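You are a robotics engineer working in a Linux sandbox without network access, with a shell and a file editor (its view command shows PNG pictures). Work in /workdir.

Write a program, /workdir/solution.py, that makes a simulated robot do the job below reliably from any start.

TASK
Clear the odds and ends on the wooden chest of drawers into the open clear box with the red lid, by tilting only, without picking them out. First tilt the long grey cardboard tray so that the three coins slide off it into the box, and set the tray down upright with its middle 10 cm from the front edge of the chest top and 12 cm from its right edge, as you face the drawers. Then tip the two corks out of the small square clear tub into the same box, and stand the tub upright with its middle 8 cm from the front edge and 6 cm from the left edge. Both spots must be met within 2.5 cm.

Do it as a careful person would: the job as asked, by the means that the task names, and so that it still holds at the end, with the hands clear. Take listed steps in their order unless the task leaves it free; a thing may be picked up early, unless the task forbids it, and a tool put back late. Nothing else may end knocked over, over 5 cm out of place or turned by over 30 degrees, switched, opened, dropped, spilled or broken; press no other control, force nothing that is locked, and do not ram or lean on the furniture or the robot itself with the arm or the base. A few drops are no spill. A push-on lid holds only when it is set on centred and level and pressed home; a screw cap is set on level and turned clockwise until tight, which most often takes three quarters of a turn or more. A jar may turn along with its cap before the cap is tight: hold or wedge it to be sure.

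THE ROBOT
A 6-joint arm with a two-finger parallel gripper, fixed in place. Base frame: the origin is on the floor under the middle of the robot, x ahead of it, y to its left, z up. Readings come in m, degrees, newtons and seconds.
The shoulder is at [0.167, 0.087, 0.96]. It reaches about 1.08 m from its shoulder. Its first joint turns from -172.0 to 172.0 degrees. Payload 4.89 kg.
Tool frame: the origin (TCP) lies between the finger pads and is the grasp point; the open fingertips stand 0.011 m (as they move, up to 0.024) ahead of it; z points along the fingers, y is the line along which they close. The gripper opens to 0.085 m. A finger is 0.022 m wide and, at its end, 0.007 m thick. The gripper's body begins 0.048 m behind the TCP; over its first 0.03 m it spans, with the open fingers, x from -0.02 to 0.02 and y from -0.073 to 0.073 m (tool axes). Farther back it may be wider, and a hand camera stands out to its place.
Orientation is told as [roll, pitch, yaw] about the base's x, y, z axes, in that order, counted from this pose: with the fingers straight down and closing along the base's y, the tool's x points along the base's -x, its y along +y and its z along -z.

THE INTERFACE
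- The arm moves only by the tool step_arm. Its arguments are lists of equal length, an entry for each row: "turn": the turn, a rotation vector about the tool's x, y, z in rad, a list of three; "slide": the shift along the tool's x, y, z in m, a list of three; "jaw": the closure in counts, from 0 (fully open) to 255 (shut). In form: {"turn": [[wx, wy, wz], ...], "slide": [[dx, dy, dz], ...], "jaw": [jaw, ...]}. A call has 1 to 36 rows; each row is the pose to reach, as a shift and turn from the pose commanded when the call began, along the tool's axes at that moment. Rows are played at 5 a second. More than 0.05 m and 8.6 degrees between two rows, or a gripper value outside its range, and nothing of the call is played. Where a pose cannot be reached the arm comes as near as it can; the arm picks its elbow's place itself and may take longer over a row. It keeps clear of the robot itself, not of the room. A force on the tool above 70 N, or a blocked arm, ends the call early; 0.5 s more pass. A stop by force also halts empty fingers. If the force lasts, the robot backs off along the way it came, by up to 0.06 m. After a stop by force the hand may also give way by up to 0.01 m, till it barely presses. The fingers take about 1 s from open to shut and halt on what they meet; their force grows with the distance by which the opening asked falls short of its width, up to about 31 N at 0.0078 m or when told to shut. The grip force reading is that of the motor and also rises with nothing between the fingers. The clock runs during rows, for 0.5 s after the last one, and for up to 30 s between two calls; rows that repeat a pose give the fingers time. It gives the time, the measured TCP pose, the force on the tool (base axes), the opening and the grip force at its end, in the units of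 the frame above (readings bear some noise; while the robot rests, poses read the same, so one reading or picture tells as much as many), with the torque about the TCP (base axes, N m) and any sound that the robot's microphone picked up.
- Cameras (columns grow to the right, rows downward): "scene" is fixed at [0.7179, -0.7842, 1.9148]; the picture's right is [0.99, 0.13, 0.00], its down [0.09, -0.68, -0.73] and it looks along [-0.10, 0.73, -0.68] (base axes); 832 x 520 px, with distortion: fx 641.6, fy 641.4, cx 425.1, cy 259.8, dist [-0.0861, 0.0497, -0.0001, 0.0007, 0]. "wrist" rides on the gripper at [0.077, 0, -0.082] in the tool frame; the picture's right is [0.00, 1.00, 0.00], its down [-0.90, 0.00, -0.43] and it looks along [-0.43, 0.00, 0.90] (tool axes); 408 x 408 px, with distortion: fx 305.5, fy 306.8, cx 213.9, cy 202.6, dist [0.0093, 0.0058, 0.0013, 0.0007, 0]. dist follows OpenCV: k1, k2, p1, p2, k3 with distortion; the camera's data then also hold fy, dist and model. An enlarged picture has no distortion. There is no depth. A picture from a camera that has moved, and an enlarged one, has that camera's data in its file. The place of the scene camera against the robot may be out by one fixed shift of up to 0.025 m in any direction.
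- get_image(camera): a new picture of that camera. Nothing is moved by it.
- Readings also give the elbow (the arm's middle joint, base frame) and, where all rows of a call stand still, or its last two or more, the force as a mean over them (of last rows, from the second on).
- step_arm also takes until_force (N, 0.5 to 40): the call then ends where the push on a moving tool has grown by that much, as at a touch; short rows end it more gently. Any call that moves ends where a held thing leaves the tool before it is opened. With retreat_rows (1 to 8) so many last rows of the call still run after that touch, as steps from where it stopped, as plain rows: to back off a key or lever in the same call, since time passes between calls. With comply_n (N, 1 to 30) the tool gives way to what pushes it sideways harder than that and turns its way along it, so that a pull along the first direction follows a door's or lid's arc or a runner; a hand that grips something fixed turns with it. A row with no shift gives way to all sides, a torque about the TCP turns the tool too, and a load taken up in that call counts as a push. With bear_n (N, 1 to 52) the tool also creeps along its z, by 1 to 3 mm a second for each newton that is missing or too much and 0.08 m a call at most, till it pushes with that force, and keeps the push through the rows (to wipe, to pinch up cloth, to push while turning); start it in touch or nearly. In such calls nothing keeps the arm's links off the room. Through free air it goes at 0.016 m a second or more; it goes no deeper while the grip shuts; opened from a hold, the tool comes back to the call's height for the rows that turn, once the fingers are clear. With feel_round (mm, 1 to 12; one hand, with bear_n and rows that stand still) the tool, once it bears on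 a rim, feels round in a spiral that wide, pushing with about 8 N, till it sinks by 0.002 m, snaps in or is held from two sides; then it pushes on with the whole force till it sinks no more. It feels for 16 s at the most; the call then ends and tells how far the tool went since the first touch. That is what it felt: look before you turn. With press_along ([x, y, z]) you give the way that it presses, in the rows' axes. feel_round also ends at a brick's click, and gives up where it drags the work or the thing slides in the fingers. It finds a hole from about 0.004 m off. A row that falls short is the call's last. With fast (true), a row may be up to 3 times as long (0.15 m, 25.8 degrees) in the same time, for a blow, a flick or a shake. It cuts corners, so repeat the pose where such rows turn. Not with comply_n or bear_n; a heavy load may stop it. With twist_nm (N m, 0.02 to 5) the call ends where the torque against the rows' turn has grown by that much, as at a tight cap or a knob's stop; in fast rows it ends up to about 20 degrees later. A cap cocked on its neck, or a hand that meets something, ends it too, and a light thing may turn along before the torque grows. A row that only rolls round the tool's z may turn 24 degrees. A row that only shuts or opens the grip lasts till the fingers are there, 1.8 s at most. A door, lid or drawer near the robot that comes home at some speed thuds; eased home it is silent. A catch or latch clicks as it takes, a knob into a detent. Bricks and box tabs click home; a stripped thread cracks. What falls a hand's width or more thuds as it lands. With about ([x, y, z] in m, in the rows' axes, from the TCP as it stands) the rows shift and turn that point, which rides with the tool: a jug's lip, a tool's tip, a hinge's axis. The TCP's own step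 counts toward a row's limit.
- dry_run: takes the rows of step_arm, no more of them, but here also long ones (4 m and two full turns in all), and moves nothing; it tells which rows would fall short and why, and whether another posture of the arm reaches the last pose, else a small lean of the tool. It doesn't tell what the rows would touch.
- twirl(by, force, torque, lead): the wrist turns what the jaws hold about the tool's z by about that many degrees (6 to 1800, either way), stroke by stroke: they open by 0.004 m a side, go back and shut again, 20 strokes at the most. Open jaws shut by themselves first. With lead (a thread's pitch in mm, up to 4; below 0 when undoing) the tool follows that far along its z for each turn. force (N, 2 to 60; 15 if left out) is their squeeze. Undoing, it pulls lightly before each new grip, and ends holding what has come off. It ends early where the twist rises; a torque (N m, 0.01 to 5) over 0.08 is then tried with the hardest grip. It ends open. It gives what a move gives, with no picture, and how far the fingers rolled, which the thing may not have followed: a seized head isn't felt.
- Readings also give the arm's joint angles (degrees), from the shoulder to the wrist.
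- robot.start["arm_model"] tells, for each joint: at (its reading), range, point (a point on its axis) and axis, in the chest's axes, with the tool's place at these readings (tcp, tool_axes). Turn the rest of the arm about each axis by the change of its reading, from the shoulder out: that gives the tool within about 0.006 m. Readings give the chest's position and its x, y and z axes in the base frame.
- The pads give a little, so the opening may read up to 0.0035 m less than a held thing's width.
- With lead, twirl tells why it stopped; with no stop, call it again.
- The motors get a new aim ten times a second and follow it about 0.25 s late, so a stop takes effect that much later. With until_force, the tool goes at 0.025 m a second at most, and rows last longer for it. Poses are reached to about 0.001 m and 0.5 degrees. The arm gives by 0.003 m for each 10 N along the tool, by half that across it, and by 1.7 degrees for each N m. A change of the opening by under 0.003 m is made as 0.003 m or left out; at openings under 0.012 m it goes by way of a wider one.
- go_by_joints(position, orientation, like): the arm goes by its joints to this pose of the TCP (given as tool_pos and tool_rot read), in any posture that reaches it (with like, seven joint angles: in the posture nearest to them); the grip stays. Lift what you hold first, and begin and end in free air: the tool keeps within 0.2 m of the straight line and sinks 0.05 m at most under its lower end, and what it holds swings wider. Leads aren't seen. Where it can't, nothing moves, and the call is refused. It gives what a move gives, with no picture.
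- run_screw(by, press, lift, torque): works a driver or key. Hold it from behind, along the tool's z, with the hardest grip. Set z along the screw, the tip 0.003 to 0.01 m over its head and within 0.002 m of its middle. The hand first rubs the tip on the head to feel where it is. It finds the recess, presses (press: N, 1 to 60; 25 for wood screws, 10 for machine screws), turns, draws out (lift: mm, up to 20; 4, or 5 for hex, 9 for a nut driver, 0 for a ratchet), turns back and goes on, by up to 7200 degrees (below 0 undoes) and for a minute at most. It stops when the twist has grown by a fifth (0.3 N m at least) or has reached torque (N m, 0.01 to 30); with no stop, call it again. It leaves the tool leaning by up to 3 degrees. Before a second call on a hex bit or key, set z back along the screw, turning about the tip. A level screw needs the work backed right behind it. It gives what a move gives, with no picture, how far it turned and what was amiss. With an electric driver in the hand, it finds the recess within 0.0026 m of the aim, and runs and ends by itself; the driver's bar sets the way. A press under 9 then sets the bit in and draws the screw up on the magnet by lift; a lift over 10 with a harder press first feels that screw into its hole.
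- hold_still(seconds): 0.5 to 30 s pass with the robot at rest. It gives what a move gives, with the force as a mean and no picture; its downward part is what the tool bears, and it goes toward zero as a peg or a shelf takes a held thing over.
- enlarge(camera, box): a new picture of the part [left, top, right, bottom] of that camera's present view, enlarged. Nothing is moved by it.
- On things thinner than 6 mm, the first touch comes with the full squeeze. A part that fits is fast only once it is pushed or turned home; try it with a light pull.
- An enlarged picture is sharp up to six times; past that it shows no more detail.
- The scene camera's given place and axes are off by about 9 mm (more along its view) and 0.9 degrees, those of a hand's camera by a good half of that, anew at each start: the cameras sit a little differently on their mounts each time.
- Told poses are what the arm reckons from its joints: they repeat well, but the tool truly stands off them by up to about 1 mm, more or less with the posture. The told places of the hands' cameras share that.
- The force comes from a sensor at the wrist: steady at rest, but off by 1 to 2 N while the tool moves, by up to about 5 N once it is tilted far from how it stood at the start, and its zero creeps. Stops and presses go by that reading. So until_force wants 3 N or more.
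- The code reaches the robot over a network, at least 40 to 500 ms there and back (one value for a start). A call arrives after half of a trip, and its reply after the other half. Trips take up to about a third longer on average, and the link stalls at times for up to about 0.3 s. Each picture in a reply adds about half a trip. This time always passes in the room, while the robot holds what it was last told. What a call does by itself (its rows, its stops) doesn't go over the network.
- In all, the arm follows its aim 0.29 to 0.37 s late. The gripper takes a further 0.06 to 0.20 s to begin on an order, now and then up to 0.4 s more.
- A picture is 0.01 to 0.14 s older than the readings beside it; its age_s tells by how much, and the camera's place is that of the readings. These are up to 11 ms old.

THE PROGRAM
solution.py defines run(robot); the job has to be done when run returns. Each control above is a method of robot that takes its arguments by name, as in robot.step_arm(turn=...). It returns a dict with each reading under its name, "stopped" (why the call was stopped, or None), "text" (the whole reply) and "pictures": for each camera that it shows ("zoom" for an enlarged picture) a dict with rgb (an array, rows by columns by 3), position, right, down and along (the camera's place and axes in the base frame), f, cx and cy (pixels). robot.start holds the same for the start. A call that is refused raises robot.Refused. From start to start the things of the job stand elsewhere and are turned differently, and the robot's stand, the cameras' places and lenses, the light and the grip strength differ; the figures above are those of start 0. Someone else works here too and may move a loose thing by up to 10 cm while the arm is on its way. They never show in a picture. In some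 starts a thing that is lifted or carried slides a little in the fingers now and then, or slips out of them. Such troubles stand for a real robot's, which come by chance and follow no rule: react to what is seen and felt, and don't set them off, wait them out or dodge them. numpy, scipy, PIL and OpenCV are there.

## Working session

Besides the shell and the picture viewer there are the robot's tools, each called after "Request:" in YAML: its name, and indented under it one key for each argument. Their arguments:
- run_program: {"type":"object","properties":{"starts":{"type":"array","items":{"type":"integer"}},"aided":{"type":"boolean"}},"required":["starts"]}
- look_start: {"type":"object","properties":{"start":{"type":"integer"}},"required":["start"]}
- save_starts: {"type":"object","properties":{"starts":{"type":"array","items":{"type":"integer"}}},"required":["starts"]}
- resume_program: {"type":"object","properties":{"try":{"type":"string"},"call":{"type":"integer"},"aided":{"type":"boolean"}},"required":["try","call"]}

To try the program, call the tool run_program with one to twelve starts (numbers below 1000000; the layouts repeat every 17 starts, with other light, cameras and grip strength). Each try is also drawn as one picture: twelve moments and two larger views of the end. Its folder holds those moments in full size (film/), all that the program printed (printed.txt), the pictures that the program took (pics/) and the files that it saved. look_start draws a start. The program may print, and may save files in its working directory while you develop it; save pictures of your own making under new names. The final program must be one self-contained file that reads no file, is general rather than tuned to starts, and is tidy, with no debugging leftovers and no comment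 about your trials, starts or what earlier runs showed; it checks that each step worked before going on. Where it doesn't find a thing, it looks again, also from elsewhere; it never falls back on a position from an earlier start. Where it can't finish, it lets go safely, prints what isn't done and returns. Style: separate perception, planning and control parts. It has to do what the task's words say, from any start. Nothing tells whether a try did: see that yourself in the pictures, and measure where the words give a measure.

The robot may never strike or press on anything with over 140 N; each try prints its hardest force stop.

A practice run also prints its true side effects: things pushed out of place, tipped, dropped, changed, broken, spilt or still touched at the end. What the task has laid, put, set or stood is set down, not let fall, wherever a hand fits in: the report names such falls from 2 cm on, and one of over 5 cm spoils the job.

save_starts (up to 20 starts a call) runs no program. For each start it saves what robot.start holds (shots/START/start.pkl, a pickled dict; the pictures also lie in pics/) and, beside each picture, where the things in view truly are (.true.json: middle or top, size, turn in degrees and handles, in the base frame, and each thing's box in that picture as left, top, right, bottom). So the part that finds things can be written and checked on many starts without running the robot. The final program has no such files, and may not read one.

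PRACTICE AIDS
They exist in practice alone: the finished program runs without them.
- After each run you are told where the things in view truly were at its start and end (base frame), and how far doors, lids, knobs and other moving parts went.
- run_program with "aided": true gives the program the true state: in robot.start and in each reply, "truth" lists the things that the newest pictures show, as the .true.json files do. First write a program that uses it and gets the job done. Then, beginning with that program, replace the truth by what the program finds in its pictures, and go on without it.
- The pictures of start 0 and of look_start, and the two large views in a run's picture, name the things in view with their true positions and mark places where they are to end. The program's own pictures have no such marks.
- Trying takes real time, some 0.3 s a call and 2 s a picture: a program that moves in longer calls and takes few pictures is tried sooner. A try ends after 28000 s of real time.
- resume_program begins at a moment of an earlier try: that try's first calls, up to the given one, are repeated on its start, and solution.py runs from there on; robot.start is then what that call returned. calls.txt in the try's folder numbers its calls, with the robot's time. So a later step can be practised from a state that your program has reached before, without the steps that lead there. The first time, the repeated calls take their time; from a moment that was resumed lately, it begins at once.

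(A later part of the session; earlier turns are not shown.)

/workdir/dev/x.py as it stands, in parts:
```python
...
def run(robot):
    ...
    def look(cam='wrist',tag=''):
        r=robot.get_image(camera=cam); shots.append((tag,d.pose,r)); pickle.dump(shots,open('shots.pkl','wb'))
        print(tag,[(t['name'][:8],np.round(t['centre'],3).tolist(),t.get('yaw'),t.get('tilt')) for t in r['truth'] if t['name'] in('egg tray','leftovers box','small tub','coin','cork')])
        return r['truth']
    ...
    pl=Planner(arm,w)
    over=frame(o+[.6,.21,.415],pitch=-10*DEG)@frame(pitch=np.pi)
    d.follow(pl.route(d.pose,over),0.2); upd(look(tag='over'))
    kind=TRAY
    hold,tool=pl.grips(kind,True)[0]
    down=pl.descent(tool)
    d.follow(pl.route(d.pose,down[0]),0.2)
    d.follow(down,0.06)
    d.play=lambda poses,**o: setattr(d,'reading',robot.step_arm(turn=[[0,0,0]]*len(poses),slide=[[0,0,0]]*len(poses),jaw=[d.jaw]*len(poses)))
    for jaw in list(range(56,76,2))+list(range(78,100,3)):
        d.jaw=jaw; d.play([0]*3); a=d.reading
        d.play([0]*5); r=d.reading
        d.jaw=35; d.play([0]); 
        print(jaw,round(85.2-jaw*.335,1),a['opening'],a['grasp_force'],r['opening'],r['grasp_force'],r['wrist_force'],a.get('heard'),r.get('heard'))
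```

Request:
run_program:
  starts: [0,1,2]
  aided: true

```text
start 0: the program ran to its end; ended at 125 s after 57 calls; force stops 0; side effects: none; picture: runs/006_start0/film.png
truly, at the start (base frame, m): egg tray middle [0.93, 0.01, 0.896], turned -90.0 degrees; leftovers box middle [0.85, 0.21, 0.925], turned -90.0 degrees; coin middle [0.93, -0.025, 0.89], turned -90.0 degrees; coin middle [0.93, 0.01, 0.89], turned -90.0 degrees; coin middle [0.93, 0.045, 0.89], turned -90.0 degrees; small tub middle [0.76, 0.38, 0.9], turned -90.0 degrees; cork middle [0.773, 0.38, 0.909], turned -90.0 degrees; cork middle [0.747, 0.38, 0.909], turned -90.0 degrees
truly, at the end (base frame, m): egg tray middle [0.781, 0.032, 0.896], turned -165.0 degrees; leftovers box middle [0.85, 0.21, 0.925], turned -90.0 degrees; coin middle [0.9, 0.168, 0.89], turned -42.0 degrees; coin middle [0.851, 0.225, 0.89], turned 20.0 degrees; coin middle [0.844, 0.156, 0.89], turned 5.0 degrees; hall chest top top [0.78, 0.21, 0.885], turned -90.0 degrees; small tub middle [0.769, 0.451, 0.9], turned -90.0 degrees; cork middle [0.841, 0.174, 0.901], turned 166.0 degrees; cork middle [0.818, 0.221, 0.909], turned 44.0 degrees; fuse board cover middle [1.016, 0.205, 1.42], turned to 0.0 degrees (shut 0.0, open 110.0); leftovers box lid middle [0.958, 0.21, 1.036], turned to 115.0 degrees (shut 0.0, open 115.0)
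truly, parts that move: fuse board cover turns from 0 (shut) to 110 (open) degrees: 0 at the start, 0 to 0 on the way, 0 at the end; leftovers box lid turns from 0 (shut) to 115 (open) degrees: 115 at the start, 115 to 115 on the way, 115 at the end; hall chest top drawer slides from 0 (shut) to 290 (open) mm: 0 at the start, 0 to 0 on the way, 0 at the end; hall chest second drawer slides from 0 (shut) to 290 (open) mm: 0 at the start, 0 to 0 on the way, 0 at the end; hall light switch slides from 0 (shut) to 3 (open) mm: -0 at the start, -0 to -0 on the way, -0 at the end; sockets breaker turns from 0 (shut) to 60 (open) degrees: 60 at the start, 60 to 60 on the way, 60 at the end; cooker breaker turns from 0 (shut) to 60 (open) degrees: 60 at the start, 60 to 60 on the way, 60 at the end; sprung minus contact slides from 0 (shut) to 3 (open) mm: -0 at the start, -0 to -0 on the way, -0 at the end
over 3.4 0.0852 0.0 ['[0.93, 0.01, 0.896] loc [-257 -198  455] y-90.0 t0'] [0.89, 0.89, 0.89]
hover 8.8 0.0852 0.0 ['[0.93, 0.01, 0.896] loc [-36  14  81] y-90.0 t0'] [0.89, 0.89, 0.89]
shut 14.0 0.0629 13.5 ['[0.93, 0.01, 0.896] loc [15  0 35] y-90.0 t0'] [0.89, 0.89, 0.89]
start 22.8 0.0629 13.1 ['[0.823, 0.109, 0.999] loc [15  0 35] y-105.0 t1'] [0.993, 0.993, 0.994]
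tilt 60 27.6 0.0624 13.4 ['[0.89, 0.15, 1.042] loc [16  1 36] y-57.0 t62'] [1.021, 0.999, 0.978]
tilt 90 30.9 0.0624 13.7 ['[0.878, 0.195, 1.035] loc [15  1 36] y152.0 t92'] [0.916, 0.966, 0.966]
tilt 105 33.1 0.0624 13.3 ['[0.859, 0.207, 1.024] loc [15  1 35] y150.0 t107'] [0.89, 0.89, 0.89]
tilt 120 35.4 0.0624 13.7 ['[0.84, 0.217, 1.027] loc [15  1 35] y151.0 t122'] [0.89, 0.89, 0.89]
tilt 135 37.6 0.0624 13.3 ['[0.823, 0.226, 1.028] loc [15  1 35] y150.0 t137'] [0.89, 0.89, 0.89]
back 45.2 0.0624 13.6 ['[0.823, 0.11, 0.998] loc [16 -1 36] y-105.0 t2'] [0.89, 0.89, 0.89]
   ! 53.6 stopped in row 8: the force on the tool changed by as much a None
placed 57.3 0.0847 0.1 ['[0.781, 0.032, 0.896] loc [-33  -2  85] y-165.0 t0'] [0.89, 0.89, 0.89]
hover 74.3 0.0847 0.2 ['[0.76, 0.38, 0.9] loc [-59   1  51] y-90.0 t0'] [0.909, 0.909]
shut 79.2 0.06 30.3 ['[0.76, 0.381, 0.9] loc [-2 -2 11] y-90.0 t0'] [0.909, 0.909]
start 83.5 0.06 30.6 ['[0.806, 0.236, 1.004] loc [-3 -1 11] y-120.0 t0'] [1.013, 1.013]
tilt 105 92.4 0.06 30.5 ['[0.863, 0.235, 1.037] loc [-3  1 12] y150.0 t105'] [1.018, 1.032]
   ! 94.6  thud, thud
tilt 120 94.6 0.06 30.5 ['[0.859, 0.228, 1.049] loc [-2  1 13] y150.0 t120'] [0.901, 0.909]
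tilt 135 96.8 0.06 30.6 ['[0.855, 0.22, 1.062] loc [-1  0 13] y150.0 t135'] [0.901, 0.909]
back 104.7 0.06 30.3 ['[0.815, 0.231, 0.999] loc [-1 -1 22] y-120.0 t2'] [0.901, 0.909]
   ! 112.9 stopped in row 6: the force on the tool changed by as much a None
placed 116.6 0.0847 0.2 ['[0.769, 0.451, 0.9] loc [-54  -2  58] y-90.0 t0'] [0.901, 0.909]
end 124.9 0.0847 0.1 ['[0.769, 0.451, 0.9] loc [-97 242 422] y-90.0 t0'] [0.901, 0.909]

start 1: the program ran to its end; ended at 116 s after 53 calls; force stops 0; side effects: none; picture: runs/006_start1/film.png
truly, at the start (base frame, m): egg tray middle [0.88, 0.01, 0.896], turned -90.0 degrees; leftovers box middle [0.8, 0.21, 0.925], turned -90.0 degrees; coin middle [0.88, -0.025, 0.89], turned -90.0 degrees; coin middle [0.88, 0.01, 0.89], turned -90.0 degrees; coin middle [0.88, 0.045, 0.89], turned -90.0 degrees; hall chest top top [0.73, 0.21, 0.885], turned -90.0 degrees; small tub middle [0.71, 0.38, 0.9], turned -90.0 degrees; cork middle [0.723, 0.38, 0.909], turned -90.0 degrees; cork middle [0.697, 0.38, 0.909], turned -90.0 degrees
truly, at the end (base frame, m): egg tray middle [0.732, 0.029, 0.896], turned -180.0 degrees; leftovers box middle [0.8, 0.21, 0.925], turned -90.0 degrees; coin middle [0.746, 0.239, 0.89], turned 145.0 degrees; coin middle [0.772, 0.228, 0.89], turned -77.0 degrees; coin middle [0.803, 0.205, 0.89], turned -27.0 degrees; hall chest top top [0.73, 0.21, 0.885], turned -90.0 degrees; small tub middle [0.711, 0.451, 0.9], turned -165.0 degrees; cork middle [0.791, 0.174, 0.899], turned -172.0 degrees; cork middle [0.834, 0.157, 0.899], turned 62.0 degrees; fuse board cover middle [0.966, 0.205, 1.42], turned to 0.0 degrees (shut 0.0, open 110.0); leftovers box lid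 middle [0.908, 0.21, 1.036], turned to 115.0 degrees (shut 0.0, open 115.0)
truly, parts that move: fuse board cover turns from 0 (shut) to 110 (open) degrees: 0 at the start, 0 to 0 on the way, 0 at the end; leftovers box lid turns from 0 (shut) to 115 (open) degrees: 115 at the start, 115 to 115 on the way, 115 at the end; hall chest top drawer slides from 0 (shut) to 290 (open) mm: 0 at the start, 0 to 0 on the way, 0 at the end; hall chest second drawer slides from 0 (shut) to 290 (open) mm: 0 at the start, 0 to 0 on the way, 0 at the end; sprung minus contact slides from 0 (shut) to 3 (open) mm: -0 at the start, -0 to -0 on the way, -0 at the end; hall light switch slides from 0 (shut) to 3 (open) mm: -0 at the start, -0 to -0 on the way, -0 at the end
over 2.9 0.0851 0.0 ['[0.88, 0.01, 0.896] loc [-255 -199  455] y-90.0 t0'] [0.89, 0.89, 0.89]
hover 8.6 0.0851 0.1 ['[0.88, 0.01, 0.896] loc [-34   0  82] y-90.0 t0'] [0.89, 0.89, 0.89]
shut 13.5 0.062 12.9 ['[0.88, 0.01, 0.896] loc [15  0 35] y-90.0 t0'] [0.89, 0.89, 0.89]
start 17.8 0.062 13.1 ['[0.8, 0.107, 0.997] loc [15  0 35] y-90.0 t1'] [0.991, 0.991, 0.991]
tilt 60 22.5 0.062 12.8 ['[0.846, 0.152, 1.043] loc [14  0 36] y-52.0 t60'] [1.021, 1.0, 0.979]
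tilt 90 25.6 0.062 13.1 ['[0.829, 0.193, 1.036] loc [14  0 36] y45.0 t90'] [1.014, 0.99, 0.966]
tilt 105 27.9 0.062 12.1 ['[0.81, 0.204, 1.028] loc [14  0 37] y150.0 t105'] [0.89, 0.89, 0.947]
tilt 120 30.2 0.062 12.8 ['[0.791, 0.215, 1.036] loc [15  0 37] y150.0 t120'] [0.89, 0.89, 0.962]
tilt 135 32.6 0.062 12.4 ['[0.774, 0.224, 1.039] loc [15  0 36] y150.0 t135'] [0.89, 0.89, 0.89]
back 38.6 0.062 12.6 ['[0.8, 0.106, 0.997] loc [15  0 36] y-90.0 t1'] [0.89, 0.89, 0.89]
   ! 48.1 stopped in row 9: the force on the tool changed by as much a None
placed 51.8 0.0851 0.0 ['[0.732, 0.029, 0.896] loc [-32   1  85] y-180.0 t0'] [0.89, 0.89, 0.89]
hover 69.2 0.0851 0.0 ['[0.71, 0.38, 0.9] loc [-59   0  52] y-90.0 t0'] [0.909, 0.909]
shut 74.2 0.0601 23.9 ['[0.71, 0.379, 0.9] loc [-3  1 11] y-90.0 t0'] [0.909, 0.909]
start 78.6 0.0601 23.2 ['[0.752, 0.223, 1.004] loc [-3  0 12] y-105.0 t0'] [1.013, 1.013]
tilt 105 87.2 0.0601 23.6 ['[0.793, 0.237, 1.028] loc [-4 -1 11] y-165.0 t105'] [1.009, 1.023]
   ! 89.6  thud
tilt 120 89.6 0.0601 23.5 ['[0.795, 0.228, 1.042] loc [-3  0 11] y-165.0 t120'] [0.899, 0.899]
tilt 135 91.9 0.0601 23.5 ['[0.798, 0.219, 1.054] loc [-4  0 11] y-165.0 t135'] [0.899, 0.899]
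back 97.8 0.0601 23.0 ['[0.756, 0.234, 1.005] loc [-2  1 11] y-120.0 t0'] [0.899, 0.899]
   ! 106.9 stopped in row 9: the force on the tool changed by as much a None
placed 110.5 0.0848 0.0 ['[0.711, 0.451, 0.9] loc [-62 -16  46] y-165.0 t0'] [0.899, 0.899]
end 115.6 0.0848 0.1 ['[0.711, 0.451, 0.9] loc [-88 242 422] y-165.0 t0'] [0.899, 0.899]

start 2: the program ran to its end; ended at 137 s after 53 calls; force stops 0; side effects: none; picture: runs/006_start2/film.png
truly, at the start (base frame, m): egg tray middle [0.88, -0.04, 0.896], turned -90.0 degrees; leftovers box middle [0.8, 0.16, 0.925], turned -90.0 degrees; coin middle [0.88, -0.075, 0.89], turned -90.0 degrees; coin middle [0.88, -0.04, 0.89], turned -90.0 degrees; coin middle [0.88, -0.005, 0.89], turned -90.0 degrees; hall chest top top [0.73, 0.16, 0.885], turned -90.0 degrees; small tub middle [0.71, 0.33, 0.9], turned -90.0 degrees; cork middle [0.723, 0.33, 0.909], turned -90.0 degrees; cork middle [0.697, 0.33, 0.909], turned -90.0 degrees
truly, at the end (base frame, m): egg tray middle [0.731, -0.02, 0.896], turned 180.0 degrees; leftovers box middle [0.8, 0.16, 0.925], turned -90.0 degrees; coin middle [0.856, 0.183, 0.89], turned 145.0 degrees; coin middle [0.784, 0.181, 0.89], turned 148.0 degrees; coin middle [0.803, 0.161, 0.89], turned 12.0 degrees; hall chest top top [0.73, 0.16, 0.885], turned -90.0 degrees; small tub middle [0.711, 0.4, 0.9], turned -75.0 degrees; cork middle [0.778, 0.21, 0.9], turned -1.0 degrees; cork middle [0.807, 0.211, 0.899], turned 0.0 degrees; fuse board cover middle [0.966, 0.156, 1.42], turned to 0.0 degrees (shut 0.0, open 110.0); leftovers box lid middle [0.908, 0.16, 1.036], turned to 115.0 degrees (shut 0.0, open 115.0)
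truly, parts that move: fuse board cover turns from 0 (shut) to 110 (open) degrees: 0 at the start, 0 to 0 on the way, 0 at the end; leftovers box lid turns from 0 (shut) to 115 (open) degrees: 115 at the start, 115 to 115 on the way, 115 at the end; hall chest top drawer slides from 0 (shut) to 290 (open) mm: 0 at the start, 0 to 0 on the way, 0 at the end; hall chest second drawer slides from 0 (shut) to 290 (open) mm: 0 at the start, 0 to 0 on the way, 0 at the end; sprung minus contact slides from 0 (shut) to 3 (open) mm: -0 at the start, -0 to -0 on the way, -0 at the end; hall light switch slides from 0 (shut) to 3 (open) mm: -0 at the start, -0 to -0 on the way, -0 at the end
over 2.3 0.0852 0.1 ['[0.88, -0.04, 0.896] loc [-257 -201  454] y-90.0 t0'] [0.89, 0.89, 0.89]
hover 8.3 0.0852 0.1 ['[0.88, -0.04, 0.896] loc [-35  -3  85] y-90.0 t0'] [0.89, 0.89, 0.89]
shut 14.2 0.0636 12.0 ['[0.88, -0.04, 0.896] loc [15  0 35] y-90.0 t0'] [0.89, 0.89, 0.89]
start 19.0 0.0636 12.0 ['[0.8, 0.056, 0.997] loc [15  1 34] y-90.0 t0'] [0.991, 0.991, 0.991]
tilt 60 24.1 0.0636 11.0 ['[0.846, 0.103, 1.046] loc [15  0 34] y-51.0 t60'] [1.024, 1.003, 0.982]
tilt 90 27.8 0.0636 11.5 ['[0.827, 0.144, 1.036] loc [14  0 34] y151.0 t90'] [0.976, 0.987, 0.966]
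tilt 105 30.6 0.0636 11.3 ['[0.808, 0.155, 1.026] loc [14  0 34] y150.0 t105'] [0.89, 0.89, 0.89]
tilt 120 33.4 0.0636 11.7 ['[0.791, 0.167, 1.027] loc [14  0 35] y150.0 t120'] [0.89, 0.89, 0.89]
tilt 135 36.2 0.0636 11.5 ['[0.772, 0.176, 1.029] loc [14  0 35] y150.0 t135'] [0.89, 0.89, 0.89]
back 42.9 0.0636 11.3 ['[0.8, 0.056, 0.998] loc [15  0 35] y-90.0 t0'] [0.89, 0.89, 0.89]
   ! 53.3 stopped in row 9: the force on the tool changed by as much a None
placed 57.4 0.0852 0.0 ['[0.731, -0.02, 0.896] loc [-33   0  84] y180.0 t0'] [0.89, 0.89, 0.89]
hover 72.8 0.0852 0.1 ['[0.71, 0.33, 0.9] loc [-59   0  50] y-90.0 t0'] [0.909, 0.909]
shut 78.5 0.06 23.6 ['[0.71, 0.33, 0.9] loc [-2  0 12] y-90.0 t0'] [0.909, 0.909]
start 91.0 0.06 23.6 ['[0.799, 0.11, 1.004] loc [-2  0 12] y90.0 t0'] [1.013, 1.013]
tilt 105 97.6 0.06 24.0 ['[0.8, 0.133, 0.993] loc [-2  0 12] y-90.0 t105'] [0.975, 0.975]
tilt 120 100.4 0.06 23.5 ['[0.8, 0.141, 1.007] loc [-2  0 11] y-90.0 t120'] [0.9, 0.899]
tilt 135 103.2 0.06 23.8 ['[0.799, 0.15, 1.013] loc [-2  0 12] y-90.0 t135'] [0.9, 0.899]
back 109.4 0.06 23.2 ['[0.801, 0.111, 1.004] loc [-2  0 12] y90.0 t0'] [0.9, 0.899]
   ! 126.5 stopped in row 10: the force on the tool changed by as much  None
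placed 130.6 0.0848 0.1 ['[0.711, 0.4, 0.9] loc [-59  -2  52] y-75.0 t0'] [0.9, 0.899]
end 136.2 0.0848 0.0 ['[0.711, 0.4, 0.9] loc [-89 239 422] y-75.0 t0'] [0.9, 0.899]
```

```bash
cd /workdir/dev && python3 - <<'EOF'
s=open('x.py').read()
s=s[:s.index("    d.play=lambda")]
s+='''    def jaws(js):
        d.reading=r=robot.step_arm(turn=[[0,0,0]]*len(js),slide=[[0,0,0]]*len(js),jaw=js)
        return (round(r['opening']*1000,1),r['grasp_force'],r.get('heard') or '')
    key=round(robot.start['tool_pos'][1],2)
    plan={-0.15:[[72]]*4+[[76]]*3+[[81]]*3, -0.07:[[81]]*10, 0.08:[[50,50,62,62,72,72]]*4+[[50,50,66,66,76,76]]*3+[[50,50,62,62,72,72,81]]*3, 0.09:[[67]]*3+[[76]]*4+[[84]]*3}[key]
    for js in plan:
        print(js,jaws(js+js[-1:]*2),jaws(js[-1:]*10)); jaws([0])
'''
open('x.py','w').write(s)
EOF
cat p0_base.py p2_plan.py x.py > ../solution.py
```

```text
(no output)
```

Request:
run_program:
  starts: [0,1,2,3]
  aided: true

```text
start 0: the program ran to its end; ended at 74 s after 34 calls; force stops 0; side effects: none; picture: runs/007_start0/film.png
truly, at the start (base frame, m): egg tray middle [0.93, 0.01, 0.896], turned -90.0 degrees; leftovers box middle [0.85, 0.21, 0.925], turned -90.0 degrees; coin middle [0.93, -0.025, 0.89], turned -90.0 degrees; coin middle [0.93, 0.01, 0.89], turned -90.0 degrees; coin middle [0.93, 0.045, 0.89], turned -90.0 degrees; small tub middle [0.76, 0.38, 0.9], turned -90.0 degrees; cork middle [0.773, 0.38, 0.909], turned -90.0 degrees; cork middle [0.747, 0.38, 0.909], turned -90.0 degrees
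truly, at the end (base frame, m): egg tray middle [0.931, 0.014, 0.896], turned -90.0 degrees; leftovers box middle [0.85, 0.21, 0.925], turned -90.0 degrees; coin middle [0.93, -0.023, 0.89], turned -90.0 degrees; coin middle [0.93, 0.012, 0.89], turned -90.0 degrees; coin middle [0.93, 0.047, 0.89], turned -90.0 degrees; small tub middle [0.76, 0.38, 0.9], turned -90.0 degrees; cork middle [0.773, 0.38, 0.909], turned -90.0 degrees; cork middle [0.747, 0.38, 0.909], turned -90.0 degrees; leftovers box lid middle [0.958, 0.21, 1.036], turned to 115.0 degrees (shut 0.0, open 115.0); hall chest top drawer middle [0.832, 0.21, 0.747], slid to 0.0 (shut 0.0, open 0.29); battery charger cord middle [1.063, 0.262, 0.983]; battery charger middle [0.94, 0.35, 0.899], turned -90.0 degrees; battery charger plug middle [1.09, 0.26, 1.185], turned -90.0 degrees; hall chest second drawer middle [0.83, 0.21, 0.548], slid to 0.0 (shut 0.0, open 0.29)
truly, parts that move: fuse board cover turns from 0 (shut) to 110 (open) degrees: 0 at the start, 0 to 0 on the way, 0 at the end; leftovers box lid turns from 0 (shut) to 115 (open) degrees: 115 at the start, 115 to 115 on the way, 115 at the end; hall chest top drawer slides from 0 (shut) to 290 (open) mm: 0 at the start, 0 to 0 on the way, 0 at the end; hall chest second drawer slides from 0 (shut) to 290 (open) mm: 0 at the start, 0 to 0 on the way, 0 at the end
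over [('egg tray', [0.93, 0.01, 0.896], -90.0, 0), ('leftover', [0.85, 0.21, 0.925], -90.0, 0), ('coin', [0.93, -0.025, 0.89], -90.0, 0), ('coin', [0.93, 0.01, 0.89], -90.0, 0), ('coin', [0.93, 0.045, 0.89], -90.0, 0), ('small tu', [0.76, 0.38, 0.9], -90.0, 0), ('cork', [0.773, 0.38, 0.909], -90.0, 0), ('cork', [0.747, 0.38, 0.909], -90.0, 0)]
[72] (64.1, 7.1, '') (64.1, 6.0, '')
[72] (64.1, 6.9, '') (64.1, 6.6, '')
[72] (64.1, 6.5, '') (64.1, 6.5, '')
[72] (64.1, 6.3, '') (64.1, 6.5, '')
[76] (63.6, 11.3, '') (63.6, 11.1, '')
[76] (63.6, 10.7, '') (63.6, 11.4, '')
[76] (63.6, 11.2, '') (63.6, 11.7, '')
[81] (62.4, 14.0, '') (62.4, 13.8, '')
[81] (62.4, 14.1, '') (62.4, 14.0, '')
[81] (61.9, 13.7, '') (61.9, 14.1, '')

start 1: the program ran to its end; ended at 76 s after 34 calls; force stops 0; side effects: none; picture: runs/007_start1/film.png
truly, at the start (base frame, m): egg tray middle [0.88, 0.01, 0.896], turned -90.0 degrees; leftovers box middle [0.8, 0.21, 0.925], turned -90.0 degrees; coin middle [0.88, -0.025, 0.89], turned -90.0 degrees; coin middle [0.88, 0.01, 0.89], turned -90.0 degrees; coin middle [0.88, 0.045, 0.89], turned -90.0 degrees; hall chest top top [0.73, 0.21, 0.885], turned -90.0 degrees; small tub middle [0.71, 0.38, 0.9], turned -90.0 degrees; cork middle [0.723, 0.38, 0.909], turned -90.0 degrees; cork middle [0.697, 0.38, 0.909], turned -90.0 degrees
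truly, at the end (base frame, m): egg tray middle [0.881, 0.014, 0.896], turned -90.0 degrees; leftovers box middle [0.8, 0.21, 0.925], turned -90.0 degrees; coin middle [0.881, -0.022, 0.89], turned -90.0 degrees; coin middle [0.881, 0.013, 0.89], turned -90.0 degrees; coin middle [0.88, 0.048, 0.89], turned -90.0 degrees; hall chest top top [0.73, 0.21, 0.885], turned -90.0 degrees; small tub middle [0.71, 0.38, 0.9], turned -90.0 degrees; cork middle [0.723, 0.38, 0.909], turned -90.0 degrees; cork middle [0.697, 0.38, 0.909], turned -90.0 degrees; leftovers box lid middle [0.908, 0.21, 1.036], turned to 115.0 degrees (shut 0.0, open 115.0); hall chest top drawer middle [0.782, 0.21, 0.747], slid to 0.0 (shut 0.0, open 0.29); battery charger cord middle [1.013, 0.262, 0.983]; battery charger middle [0.89, 0.35, 0.899], turned -90.0 degrees; battery charger plug middle [1.04, 0.26, 1.185], turned -90.0 degrees; hall chest second drawer middle [0.78, 0.21, 0.548], slid to 0.0 (shut 0.0, open 0.29)
truly, parts that move: fuse board cover turns from 0 (shut) to 110 (open) degrees: 0 at the start, 0 to 0 on the way, 0 at the end; leftovers box lid turns from 0 (shut) to 115 (open) degrees: 115 at the start, 115 to 115 on the way, 115 at the end; hall chest top drawer slides from 0 (shut) to 290 (open) mm: 0 at the start, 0 to 0 on the way, 0 at the end; hall chest second drawer slides from 0 (shut) to 290 (open) mm: 0 at the start, 0 to 0 on the way, 0 at the end
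over [('egg tray', [0.88, 0.01, 0.896], -90.0, 0), ('leftover', [0.8, 0.21, 0.925], -90.0, 0), ('coin', [0.88, -0.025, 0.89], -90.0, 0), ('coin', [0.88, 0.01, 0.89], -90.0, 0), ('coin', [0.88, 0.045, 0.89], -90.0, 0), ('small tu', [0.71, 0.38, 0.9], -90.0, 0), ('cork', [0.723, 0.38, 0.909], -90.0, 0), ('cork', [0.697, 0.38, 0.909], -90.0, 0)]
[81] (62.0, 12.4, '') (62.0, 12.3, '')
[81] (62.0, 12.3, '') (62.0, 13.0, '')
[81] (62.0, 12.8, '') (62.0, 12.2, '')
[81] (62.0, 10.8, '') (62.0, 10.8, '')
[81] (62.0, 12.4, '') (62.0, 12.0, '')
[81] (62.0, 10.9, '') (62.0, 10.7, '')
[81] (61.7, 11.6, '') (61.7, 12.1, '')
[81] (61.7, 10.8, '') (61.7, 10.3, '')
[81] (62.0, 10.9, '') (62.0, 10.2, '')
[81] (61.7, 11.6, '') (61.7, 10.8, '')

start 2: the program ran to its end; ended at 92 s after 34 calls; force stops 0; side effects: none; picture: runs/007_start2/film.png
truly, at the start (base frame, m): egg tray middle [0.88, -0.04, 0.896], turned -90.0 degrees; leftovers box middle [0.8, 0.16, 0.925], turned -90.0 degrees; coin middle [0.88, -0.075, 0.89], turned -90.0 degrees; coin middle [0.88, -0.04, 0.89], turned -90.0 degrees; coin middle [0.88, -0.005, 0.89], turned -90.0 degrees; hall chest top top [0.73, 0.16, 0.885], turned -90.0 degrees; small tub middle [0.71, 0.33, 0.9], turned -90.0 degrees; cork middle [0.723, 0.33, 0.909], turned -90.0 degrees; cork middle [0.697, 0.33, 0.909], turned -90.0 degrees
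truly, at the end (base frame, m): egg tray middle [0.88, -0.037, 0.896], turned -90.0 degrees; leftovers box middle [0.8, 0.16, 0.925], turned -90.0 degrees; coin middle [0.88, -0.072, 0.89], turned -90.0 degrees; coin middle [0.88, -0.037, 0.89], turned -90.0 degrees; coin middle [0.88, -0.002, 0.89], turned -90.0 degrees; hall chest top top [0.73, 0.16, 0.885], turned -90.0 degrees; small tub middle [0.71, 0.33, 0.9], turned -90.0 degrees; cork middle [0.723, 0.33, 0.909], turned -90.0 degrees; cork middle [0.697, 0.33, 0.909], turned -90.0 degrees; leftovers box lid middle [0.908, 0.16, 1.036], turned to 115.0 degrees (shut 0.0, open 115.0); hall chest top drawer middle [0.782, 0.16, 0.747], slid to 0.0 (shut 0.0, open 0.29); battery charger cord middle [1.013, 0.212, 0.983]; battery charger middle [0.89, 0.3, 0.899], turned -90.0 degrees; battery charger plug middle [1.04, 0.21, 1.185], turned -90.0 degrees; hall chest second drawer middle [0.78, 0.16, 0.548], slid to 0.0 (shut 0.0, open 0.29)
truly, parts that move: fuse board cover turns from 0 (shut) to 110 (open) degrees: 0 at the start, 0 to 0 on the way, 0 at the end; leftovers box lid turns from 0 (shut) to 115 (open) degrees: 115 at the start, 115 to 115 on the way, 115 at the end; hall chest top drawer slides from 0 (shut) to 290 (open) mm: 0 at the start, 0 to 0 on the way, 0 at the end; hall chest second drawer slides from 0 (shut) to 290 (open) mm: 0 at the start, 0 to 0 on the way, 0 at the end
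over [('egg tray', [0.88, -0.04, 0.896], -90.0, 0), ('leftover', [0.8, 0.16, 0.925], -90.0, 0), ('coin', [0.88, -0.075, 0.89], -90.0, 0), ('coin', [0.88, -0.04, 0.89], -90.0, 0), ('coin', [0.88, -0.005, 0.89], -90.0, 0), ('small tu', [0.71, 0.33, 0.9], -90.0, 0), ('cork', [0.723, 0.33, 0.909], -90.0, 0), ('cork', [0.697, 0.33, 0.909], -90.0, 0)]
[50, 50, 62, 62, 72, 72] (64.0, 6.1, '') (64.0, 6.0, '')
[50, 50, 62, 62, 72, 72] (64.0, 6.2, '') (64.0, 5.7, '')
[50, 50, 62, 62, 72, 72] (64.0, 6.3, '') (64.0, 6.0, '')
[50, 50, 62, 62, 72, 72] (64.0, 6.0, '') (64.0, 6.3, '')
[50, 50, 66, 66, 76, 76] (63.6, 9.0, '') (63.6, 9.2, '')
[50, 50, 66, 66, 76, 76] (63.6, 9.0, '') (63.6, 8.8, '')
[50, 50, 66, 66, 76, 76] (63.6, 9.4, '') (63.6, 8.6, '')
[50, 50, 62, 62, 72, 72, 81] (63.6, 11.6, '') (63.6, 12.5, '')
[50, 50, 62, 62, 72, 72, 81] (63.6, 11.9, '') (63.6, 12.3, '')
[50, 50, 62, 62, 72, 72, 81] (63.6, 12.3, '') (63.6, 12.0, '')

start 3: the program ran to its end; ended at 80 s after 34 calls; force stops 0; side effects: egg tray broken; picture: runs/007_start3/film.png
truly, at the start (base frame, m): egg tray middle [0.93, 0.01, 0.896], turned -90.0 degrees; leftovers box middle [0.85, 0.21, 0.925], turned -90.0 degrees; coin middle [0.93, -0.025, 0.89], turned -90.0 degrees; coin middle [0.93, 0.01, 0.89], turned -90.0 degrees; coin middle [0.93, 0.045, 0.89], turned -90.0 degrees; hall chest top top [0.78, 0.21, 0.885], turned -90.0 degrees; small tub middle [0.76, 0.38, 0.9], turned -90.0 degrees; cork middle [0.773, 0.38, 0.909], turned -90.0 degrees; cork middle [0.747, 0.38, 0.909], turned -90.0 degrees
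truly, at the end (base frame, m): egg tray middle [0.93, 0.011, 0.896], turned -90.0 degrees; leftovers box middle [0.85, 0.21, 0.925], turned -90.0 degrees; coin middle [0.931, -0.025, 0.89], turned -89.0 degrees; coin middle [0.931, 0.01, 0.89], turned -90.0 degrees; coin middle [0.93, 0.045, 0.89], turned -90.0 degrees; hall chest top top [0.78, 0.21, 0.885], turned -90.0 degrees; small tub middle [0.76, 0.38, 0.9], turned -90.0 degrees; cork middle [0.773, 0.38, 0.909], turned -90.0 degrees; cork middle [0.747, 0.38, 0.909], turned -90.0 degrees; leftovers box lid middle [0.958, 0.21, 1.036], turned to 115.0 degrees (shut 0.0, open 115.0); hall chest top drawer middle [0.832, 0.21, 0.747], slid to 0.0 (shut 0.0, open 0.29); battery charger cord middle [1.063, 0.262, 0.983]; battery charger middle [0.94, 0.35, 0.899], turned -90.0 degrees; battery charger plug middle [1.09, 0.26, 1.185], turned -90.0 degrees; hall chest second drawer middle [0.83, 0.21, 0.548], slid to 0.0 (shut 0.0, open 0.29)
truly, parts that move: fuse board cover turns from 0 (shut) to 110 (open) degrees: 0 at the start, 0 to 0 on the way, 0 at the end; leftovers box lid turns from 0 (shut) to 115 (open) degrees: 115 at the start, 115 to 115 on the way, 115 at the end; hall chest top drawer slides from 0 (shut) to 290 (open) mm: 0 at the start, 0 to 0 on the way, 0 at the end; hall chest second drawer slides from 0 (shut) to 290 (open) mm: 0 at the start, 0 to 0 on the way, 0 at the end
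over [('egg tray', [0.93, 0.01, 0.896], -90.0, 0), ('leftover', [0.85, 0.21, 0.925], -90.0, 0), ('coin', [0.93, -0.025, 0.89], -90.0, 0), ('coin', [0.93, 0.01, 0.89], -90.0, 0), ('coin', [0.93, 0.045, 0.89], -90.0, 0), ('small tu', [0.76, 0.38, 0.9], -90.0, 0), ('cork', [0.773, 0.38, 0.909], -90.0, 0), ('cork', [0.747, 0.38, 0.909], -90.0, 0)]
[67] (64.8, 1.6, 'crack') (63.2, 0.0, '')
[67] (63.2, 0.1, '') (63.2, 0.0, '')
[67] (63.2, 0.1, '') (63.2, 0.1, '')
[76] (60.5, 0.1, '') (60.5, 0.1, '')
[76] (60.5, 0.1, '') (60.5, 0.0, '')
[76] (60.5, 0.1, '') (60.5, 0.1, '')
[76] (60.5, 0.0, '') (60.5, 0.0, '')
[84] (59.2, 5.6, '') (59.2, 5.2, '')
[84] (59.2, 6.6, '') (59.2, 6.3, '')
[84] (59.2, 5.9, '') (59.2, 5.5, '')
```

```bash
cd /workdir/dev && python3 - <<'EOF'
s=open('x.py').read()
s=s[:s.index("    key=round")]
s=s.replace("        print(tag,[(t['name']","        0 and print(tag,[(t['name']")
s+='''    f=open('log.txt','w')
    for tgt in (73,74,72,75,71,76,70,69,68):
        row=[]
        for frm in (0,7,19,31,42,50):
            jaws([frm]); a=jaws([tgt]*3); row.append('%.1f/%.1f%s'%a)
        print(tgt,*row,file=f,flush=True)
'''
open('x.py','w').write(s)
EOF
cat p0_base.py p2_plan.py x.py > ../solution.py
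```

```text
(no output)
```

Request:
run_program:
  starts: [3,4,5]
  aided: true

```text
start 3: the program ran to its end; ended at 211 s after 112 calls; force stops 0; side effects: egg tray is still touched; picture: runs/008_start3/film.png
truly, at the start (base frame, m): egg tray middle [0.93, 0.01, 0.896], turned -90.0 degrees; leftovers box middle [0.85, 0.21, 0.925], turned -90.0 degrees; coin middle [0.93, -0.025, 0.89], turned -90.0 degrees; coin middle [0.93, 0.01, 0.89], turned -90.0 degrees; coin middle [0.93, 0.045, 0.89], turned -90.0 degrees; hall chest top top [0.78, 0.21, 0.885], turned -90.0 degrees; small tub middle [0.76, 0.38, 0.9], turned -90.0 degrees; cork middle [0.773, 0.38, 0.909], turned -90.0 degrees; cork middle [0.747, 0.38, 0.909], turned -90.0 degrees
truly, at the end (base frame, m): egg tray middle [0.93, 0.022, 0.896], turned -90.0 degrees; leftovers box middle [0.85, 0.21, 0.925], turned -90.0 degrees; coin middle [0.93, -0.017, 0.89], turned -90.0 degrees; coin middle [0.93, 0.019, 0.89], turned -90.0 degrees; coin middle [0.93, 0.054, 0.89], turned -90.0 degrees; hall chest top top [0.78, 0.21, 0.885], turned -90.0 degrees; small tub middle [0.76, 0.38, 0.9], turned -90.0 degrees; cork middle [0.773, 0.38, 0.909], turned -90.0 degrees; cork middle [0.747, 0.38, 0.909], turned -90.0 degrees; leftovers box lid middle [0.958, 0.21, 1.036], turned to 115.0 degrees (shut 0.0, open 115.0); hall chest top drawer middle [0.832, 0.21, 0.747], slid to 0.0 (shut 0.0, open 0.29); battery charger cord middle [1.063, 0.262, 0.983]; battery charger middle [0.94, 0.35, 0.899], turned -90.0 degrees; battery charger plug middle [1.09, 0.26, 1.185], turned -90.0 degrees; hall chest second drawer middle [0.83, 0.21, 0.548], slid to 0.0 (shut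 0.0, open 0.29)
truly, parts that move: fuse board cover turns from 0 (shut) to 110 (open) degrees: 0 at the start, 0 to 0 on the way, 0 at the end; leftovers box lid turns from 0 (shut) to 115 (open) degrees: 115 at the start, 115 to 115 on the way, 115 at the end; hall chest top drawer slides from 0 (shut) to 290 (open) mm: 0 at the start, 0 to 0 on the way, 0 at the end; hall chest second drawer slides from 0 (shut) to 290 (open) mm: 0 at the start, 0 to 0 on the way, 0 at the end

start 4: the program ran to its end; ended at 183 s after 112 calls; force stops 0; side effects: egg tray broken; picture: runs/008_start4/film.png
truly, at the start (base frame, m): egg tray middle [0.88, 0.01, 0.896], turned -90.0 degrees; leftovers box middle [0.8, 0.21, 0.925], turned -90.0 degrees; coin middle [0.88, -0.025, 0.89], turned -90.0 degrees; coin middle [0.88, 0.01, 0.89], turned -90.0 degrees; coin middle [0.88, 0.045, 0.89], turned -90.0 degrees; hall chest top top [0.73, 0.21, 0.885], turned -90.0 degrees; small tub middle [0.71, 0.38, 0.9], turned -90.0 degrees; cork middle [0.723, 0.38, 0.909], turned -90.0 degrees; cork middle [0.697, 0.38, 0.909], turned -90.0 degrees
truly, at the end (base frame, m): egg tray middle [0.88, 0.021, 0.896], turned -90.0 degrees; leftovers box middle [0.8, 0.21, 0.925], turned -90.0 degrees; coin middle [0.878, -0.017, 0.89], turned -91.0 degrees; coin middle [0.879, 0.018, 0.89], turned -90.0 degrees; coin middle [0.879, 0.054, 0.89], turned -91.0 degrees; hall chest top top [0.73, 0.21, 0.885], turned -90.0 degrees; small tub middle [0.71, 0.38, 0.9], turned -90.0 degrees; cork middle [0.723, 0.38, 0.909], turned -90.0 degrees; cork middle [0.697, 0.38, 0.909], turned -90.0 degrees; leftovers box lid middle [0.908, 0.21, 1.036],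 turned to 115.0 degrees (shut 0.0, open 115.0); hall chest top drawer middle [0.782, 0.21, 0.747], slid to 0.0 (shut 0.0, open 0.29); battery charger cord middle [1.013, 0.262, 0.983]; battery charger middle [0.89, 0.35, 0.899], turned -90.0 degrees; battery charger plug middle [1.04, 0.26, 1.185], turned -90.0 degrees; hall chest second drawer middle [0.78, 0.21, 0.548], slid to 0.0 (shut 0.0, open 0.29)
truly, parts that move: fuse board cover turns from 0 (shut) to 110 (open) degrees: 0 at the start, 0 to 0 on the way, 0 at the end; leftovers box lid turns from 0 (shut) to 115 (open) degrees: 115 at the start, 115 to 115 on the way, 115 at the end; hall chest top drawer slides from 0 (shut) to 290 (open) mm: 0 at the start, 0 to 0 on the way, 0 at the end; hall chest second drawer slides from 0 (shut) to 290 (open) mm: 0 at the start, 0 to 0 on the way, 0 at the end

start 5: the program ran to its end; ended at 188 s after 112 calls; force stops 0; side effects: egg tray is still touched; picture: runs/008_start5/film.png
truly, at the start (base frame, m): egg tray middle [0.88, -0.04, 0.896], turned -90.0 degrees; leftovers box middle [0.8, 0.16, 0.925], turned -90.0 degrees; coin middle [0.88, -0.075, 0.89], turned -90.0 degrees; coin middle [0.88, -0.04, 0.89], turned -90.0 degrees; coin middle [0.88, -0.005, 0.89], turned -90.0 degrees; hall chest top top [0.73, 0.16, 0.885], turned -90.0 degrees; small tub middle [0.71, 0.33, 0.9], turned -90.0 degrees; cork middle [0.723, 0.33, 0.909], turned -90.0 degrees; cork middle [0.697, 0.33, 0.909], turned -90.0 degrees
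truly, at the end (base frame, m): egg tray middle [0.88, -0.025, 0.896], turned -90.0 degrees; leftovers box middle [0.8, 0.16, 0.925], turned -90.0 degrees; coin middle [0.881, -0.064, 0.89], turned -89.0 degrees; coin middle [0.881, -0.029, 0.89], turned -89.0 degrees; coin middle [0.881, 0.006, 0.89], turned -90.0 degrees; hall chest top top [0.73, 0.16, 0.885], turned -90.0 degrees; small tub middle [0.71, 0.33, 0.9], turned -90.0 degrees; cork middle [0.723, 0.33, 0.909], turned -90.0 degrees; cork middle [0.697, 0.33, 0.909], turned -90.0 degrees; leftovers box lid middle [0.908, 0.16, 1.036], turned to 115.0 degrees (shut 0.0, open 115.0); hall chest top drawer middle [0.782, 0.16, 0.747], slid to 0.0 (shut 0.0, open 0.29); battery charger cord middle [1.013, 0.212, 0.983]; battery charger middle [0.89, 0.3, 0.899], turned -90.0 degrees; battery charger plug middle [1.04, 0.21, 1.185], turned -90.0 degrees
truly, parts that move: fuse board cover turns from 0 (shut) to 110 (open) degrees: 0 at the start, 0 to 0 on the way, 0 at the end; leftovers box lid turns from 0 (shut) to 115 (open) degrees: 115 at the start, 115 to 115 on the way, 115 at the end; hall chest top drawer slides from 0 (shut) to 290 (open) mm: 0 at the start, 0 to 0 on the way, 0 at the end; hall chest second drawer slides from 0 (shut) to 290 (open) mm: 0 at the start, 0 to 0 on the way, 0 at the end
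```

```bash
cd /workdir && for d in runs/008_*; do echo $d; cat $d/log.txt; done
```

```text
runs/008_start3
73 63.5/9.1 63.5/7.7 63.5/9.0 63.5/8.0 63.5/6.8 63.5/9.0
74 63.5/9.7 63.5/9.5 63.5/9.8 63.5/9.3 63.5/9.1 63.5/9.7
72 63.5/7.5 63.5/7.2 63.9/6.7 63.9/7.2 63.9/6.4 63.9/7.1
75 63.5/10.0 63.5/10.3 63.5/10.4 63.5/10.4 63.5/10.6 63.5/10.1
71 63.9/6.1 63.9/7.0 63.9/6.3 63.9/6.7 63.9/6.7 63.9/7.6
76 63.2/11.8 63.2/10.5 63.2/10.2 63.2/10.0 63.2/10.6 63.2/10.4
70 63.5/5.8 63.9/4.6 63.5/5.9 63.9/4.9 63.5/5.7 63.9/4.5
69 63.9/4.4 63.9/3.7 63.5/5.5 63.9/4.7 63.9/4.0 63.9/4.3
68 63.9/4.4 63.9/4.0 63.9/3.4 63.9/4.1 63.9/3.9 63.9/4.0
runs/008_start4
73 63.6/11.3 63.6/9.9 63.6/8.8 63.6/8.9 63.6/8.9 63.6/8.0
74 63.3/10.7 63.3/11.3 63.3/11.5 63.3/11.3 63.3/11.4 63.3/11.5
72 63.6/8.1 63.6/8.2 63.6/7.7 63.6/7.9 63.6/8.4 63.6/8.7
75 63.3/10.5 63.3/11.3 63.3/11.5 63.3/11.6 63.3/11.5 63.3/11.9
71 63.6/7.0 63.3/5.7 62.7/5.8 63.3/4.6 63.3/4.6 63.3/4.5
76 62.4/9.0 62.4/8.5 62.7/7.8 62.7/8.6 62.7/8.5 62.7/8.3
70 63.3/3.7 63.3/4.0 63.3/4.2 63.3/3.9 63.3/4.2 63.3/3.7
69 63.3/4.4 63.3/3.9 63.3/3.7 63.3/3.6 63.3/4.0 63.3/3.9
68 62.7/0.1crack 62.7/0.0 62.7/0.0 62.7/0.0 62.7/0.0 62.7/0.0
runs/008_start5
73 63.7/8.6 63.7/9.1 63.7/8.6 63.7/8.7 63.7/8.3 63.7/9.0
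74 63.7/9.6 63.7/10.8 63.7/10.7 63.7/9.6 63.7/9.4 63.7/11.1
72 63.7/8.8 63.7/8.5 64.0/7.5 63.7/9.2 63.7/6.5 63.7/8.5
75 63.2/11.9 63.7/10.2 63.2/12.5 63.7/10.5 63.2/11.8 63.7/10.1
71 64.0/6.2 64.0/6.7 64.0/6.4 64.0/6.7 64.0/6.4 64.0/7.1
76 63.7/11.6 63.7/12.6 63.2/12.4 63.7/12.1 63.2/12.1 63.2/11.8
70 64.0/6.5 64.0/6.2 64.0/6.8 64.0/6.6 64.0/6.9 64.0/7.1
69 64.0/5.2 64.0/6.0 64.0/7.3 64.0/4.5 64.0/6.0 63.7/7.1
68 64.0/5.2 64.0/6.0 64.5/4.1 64.0/6.5 64.0/4.7 64.0/4.5
```

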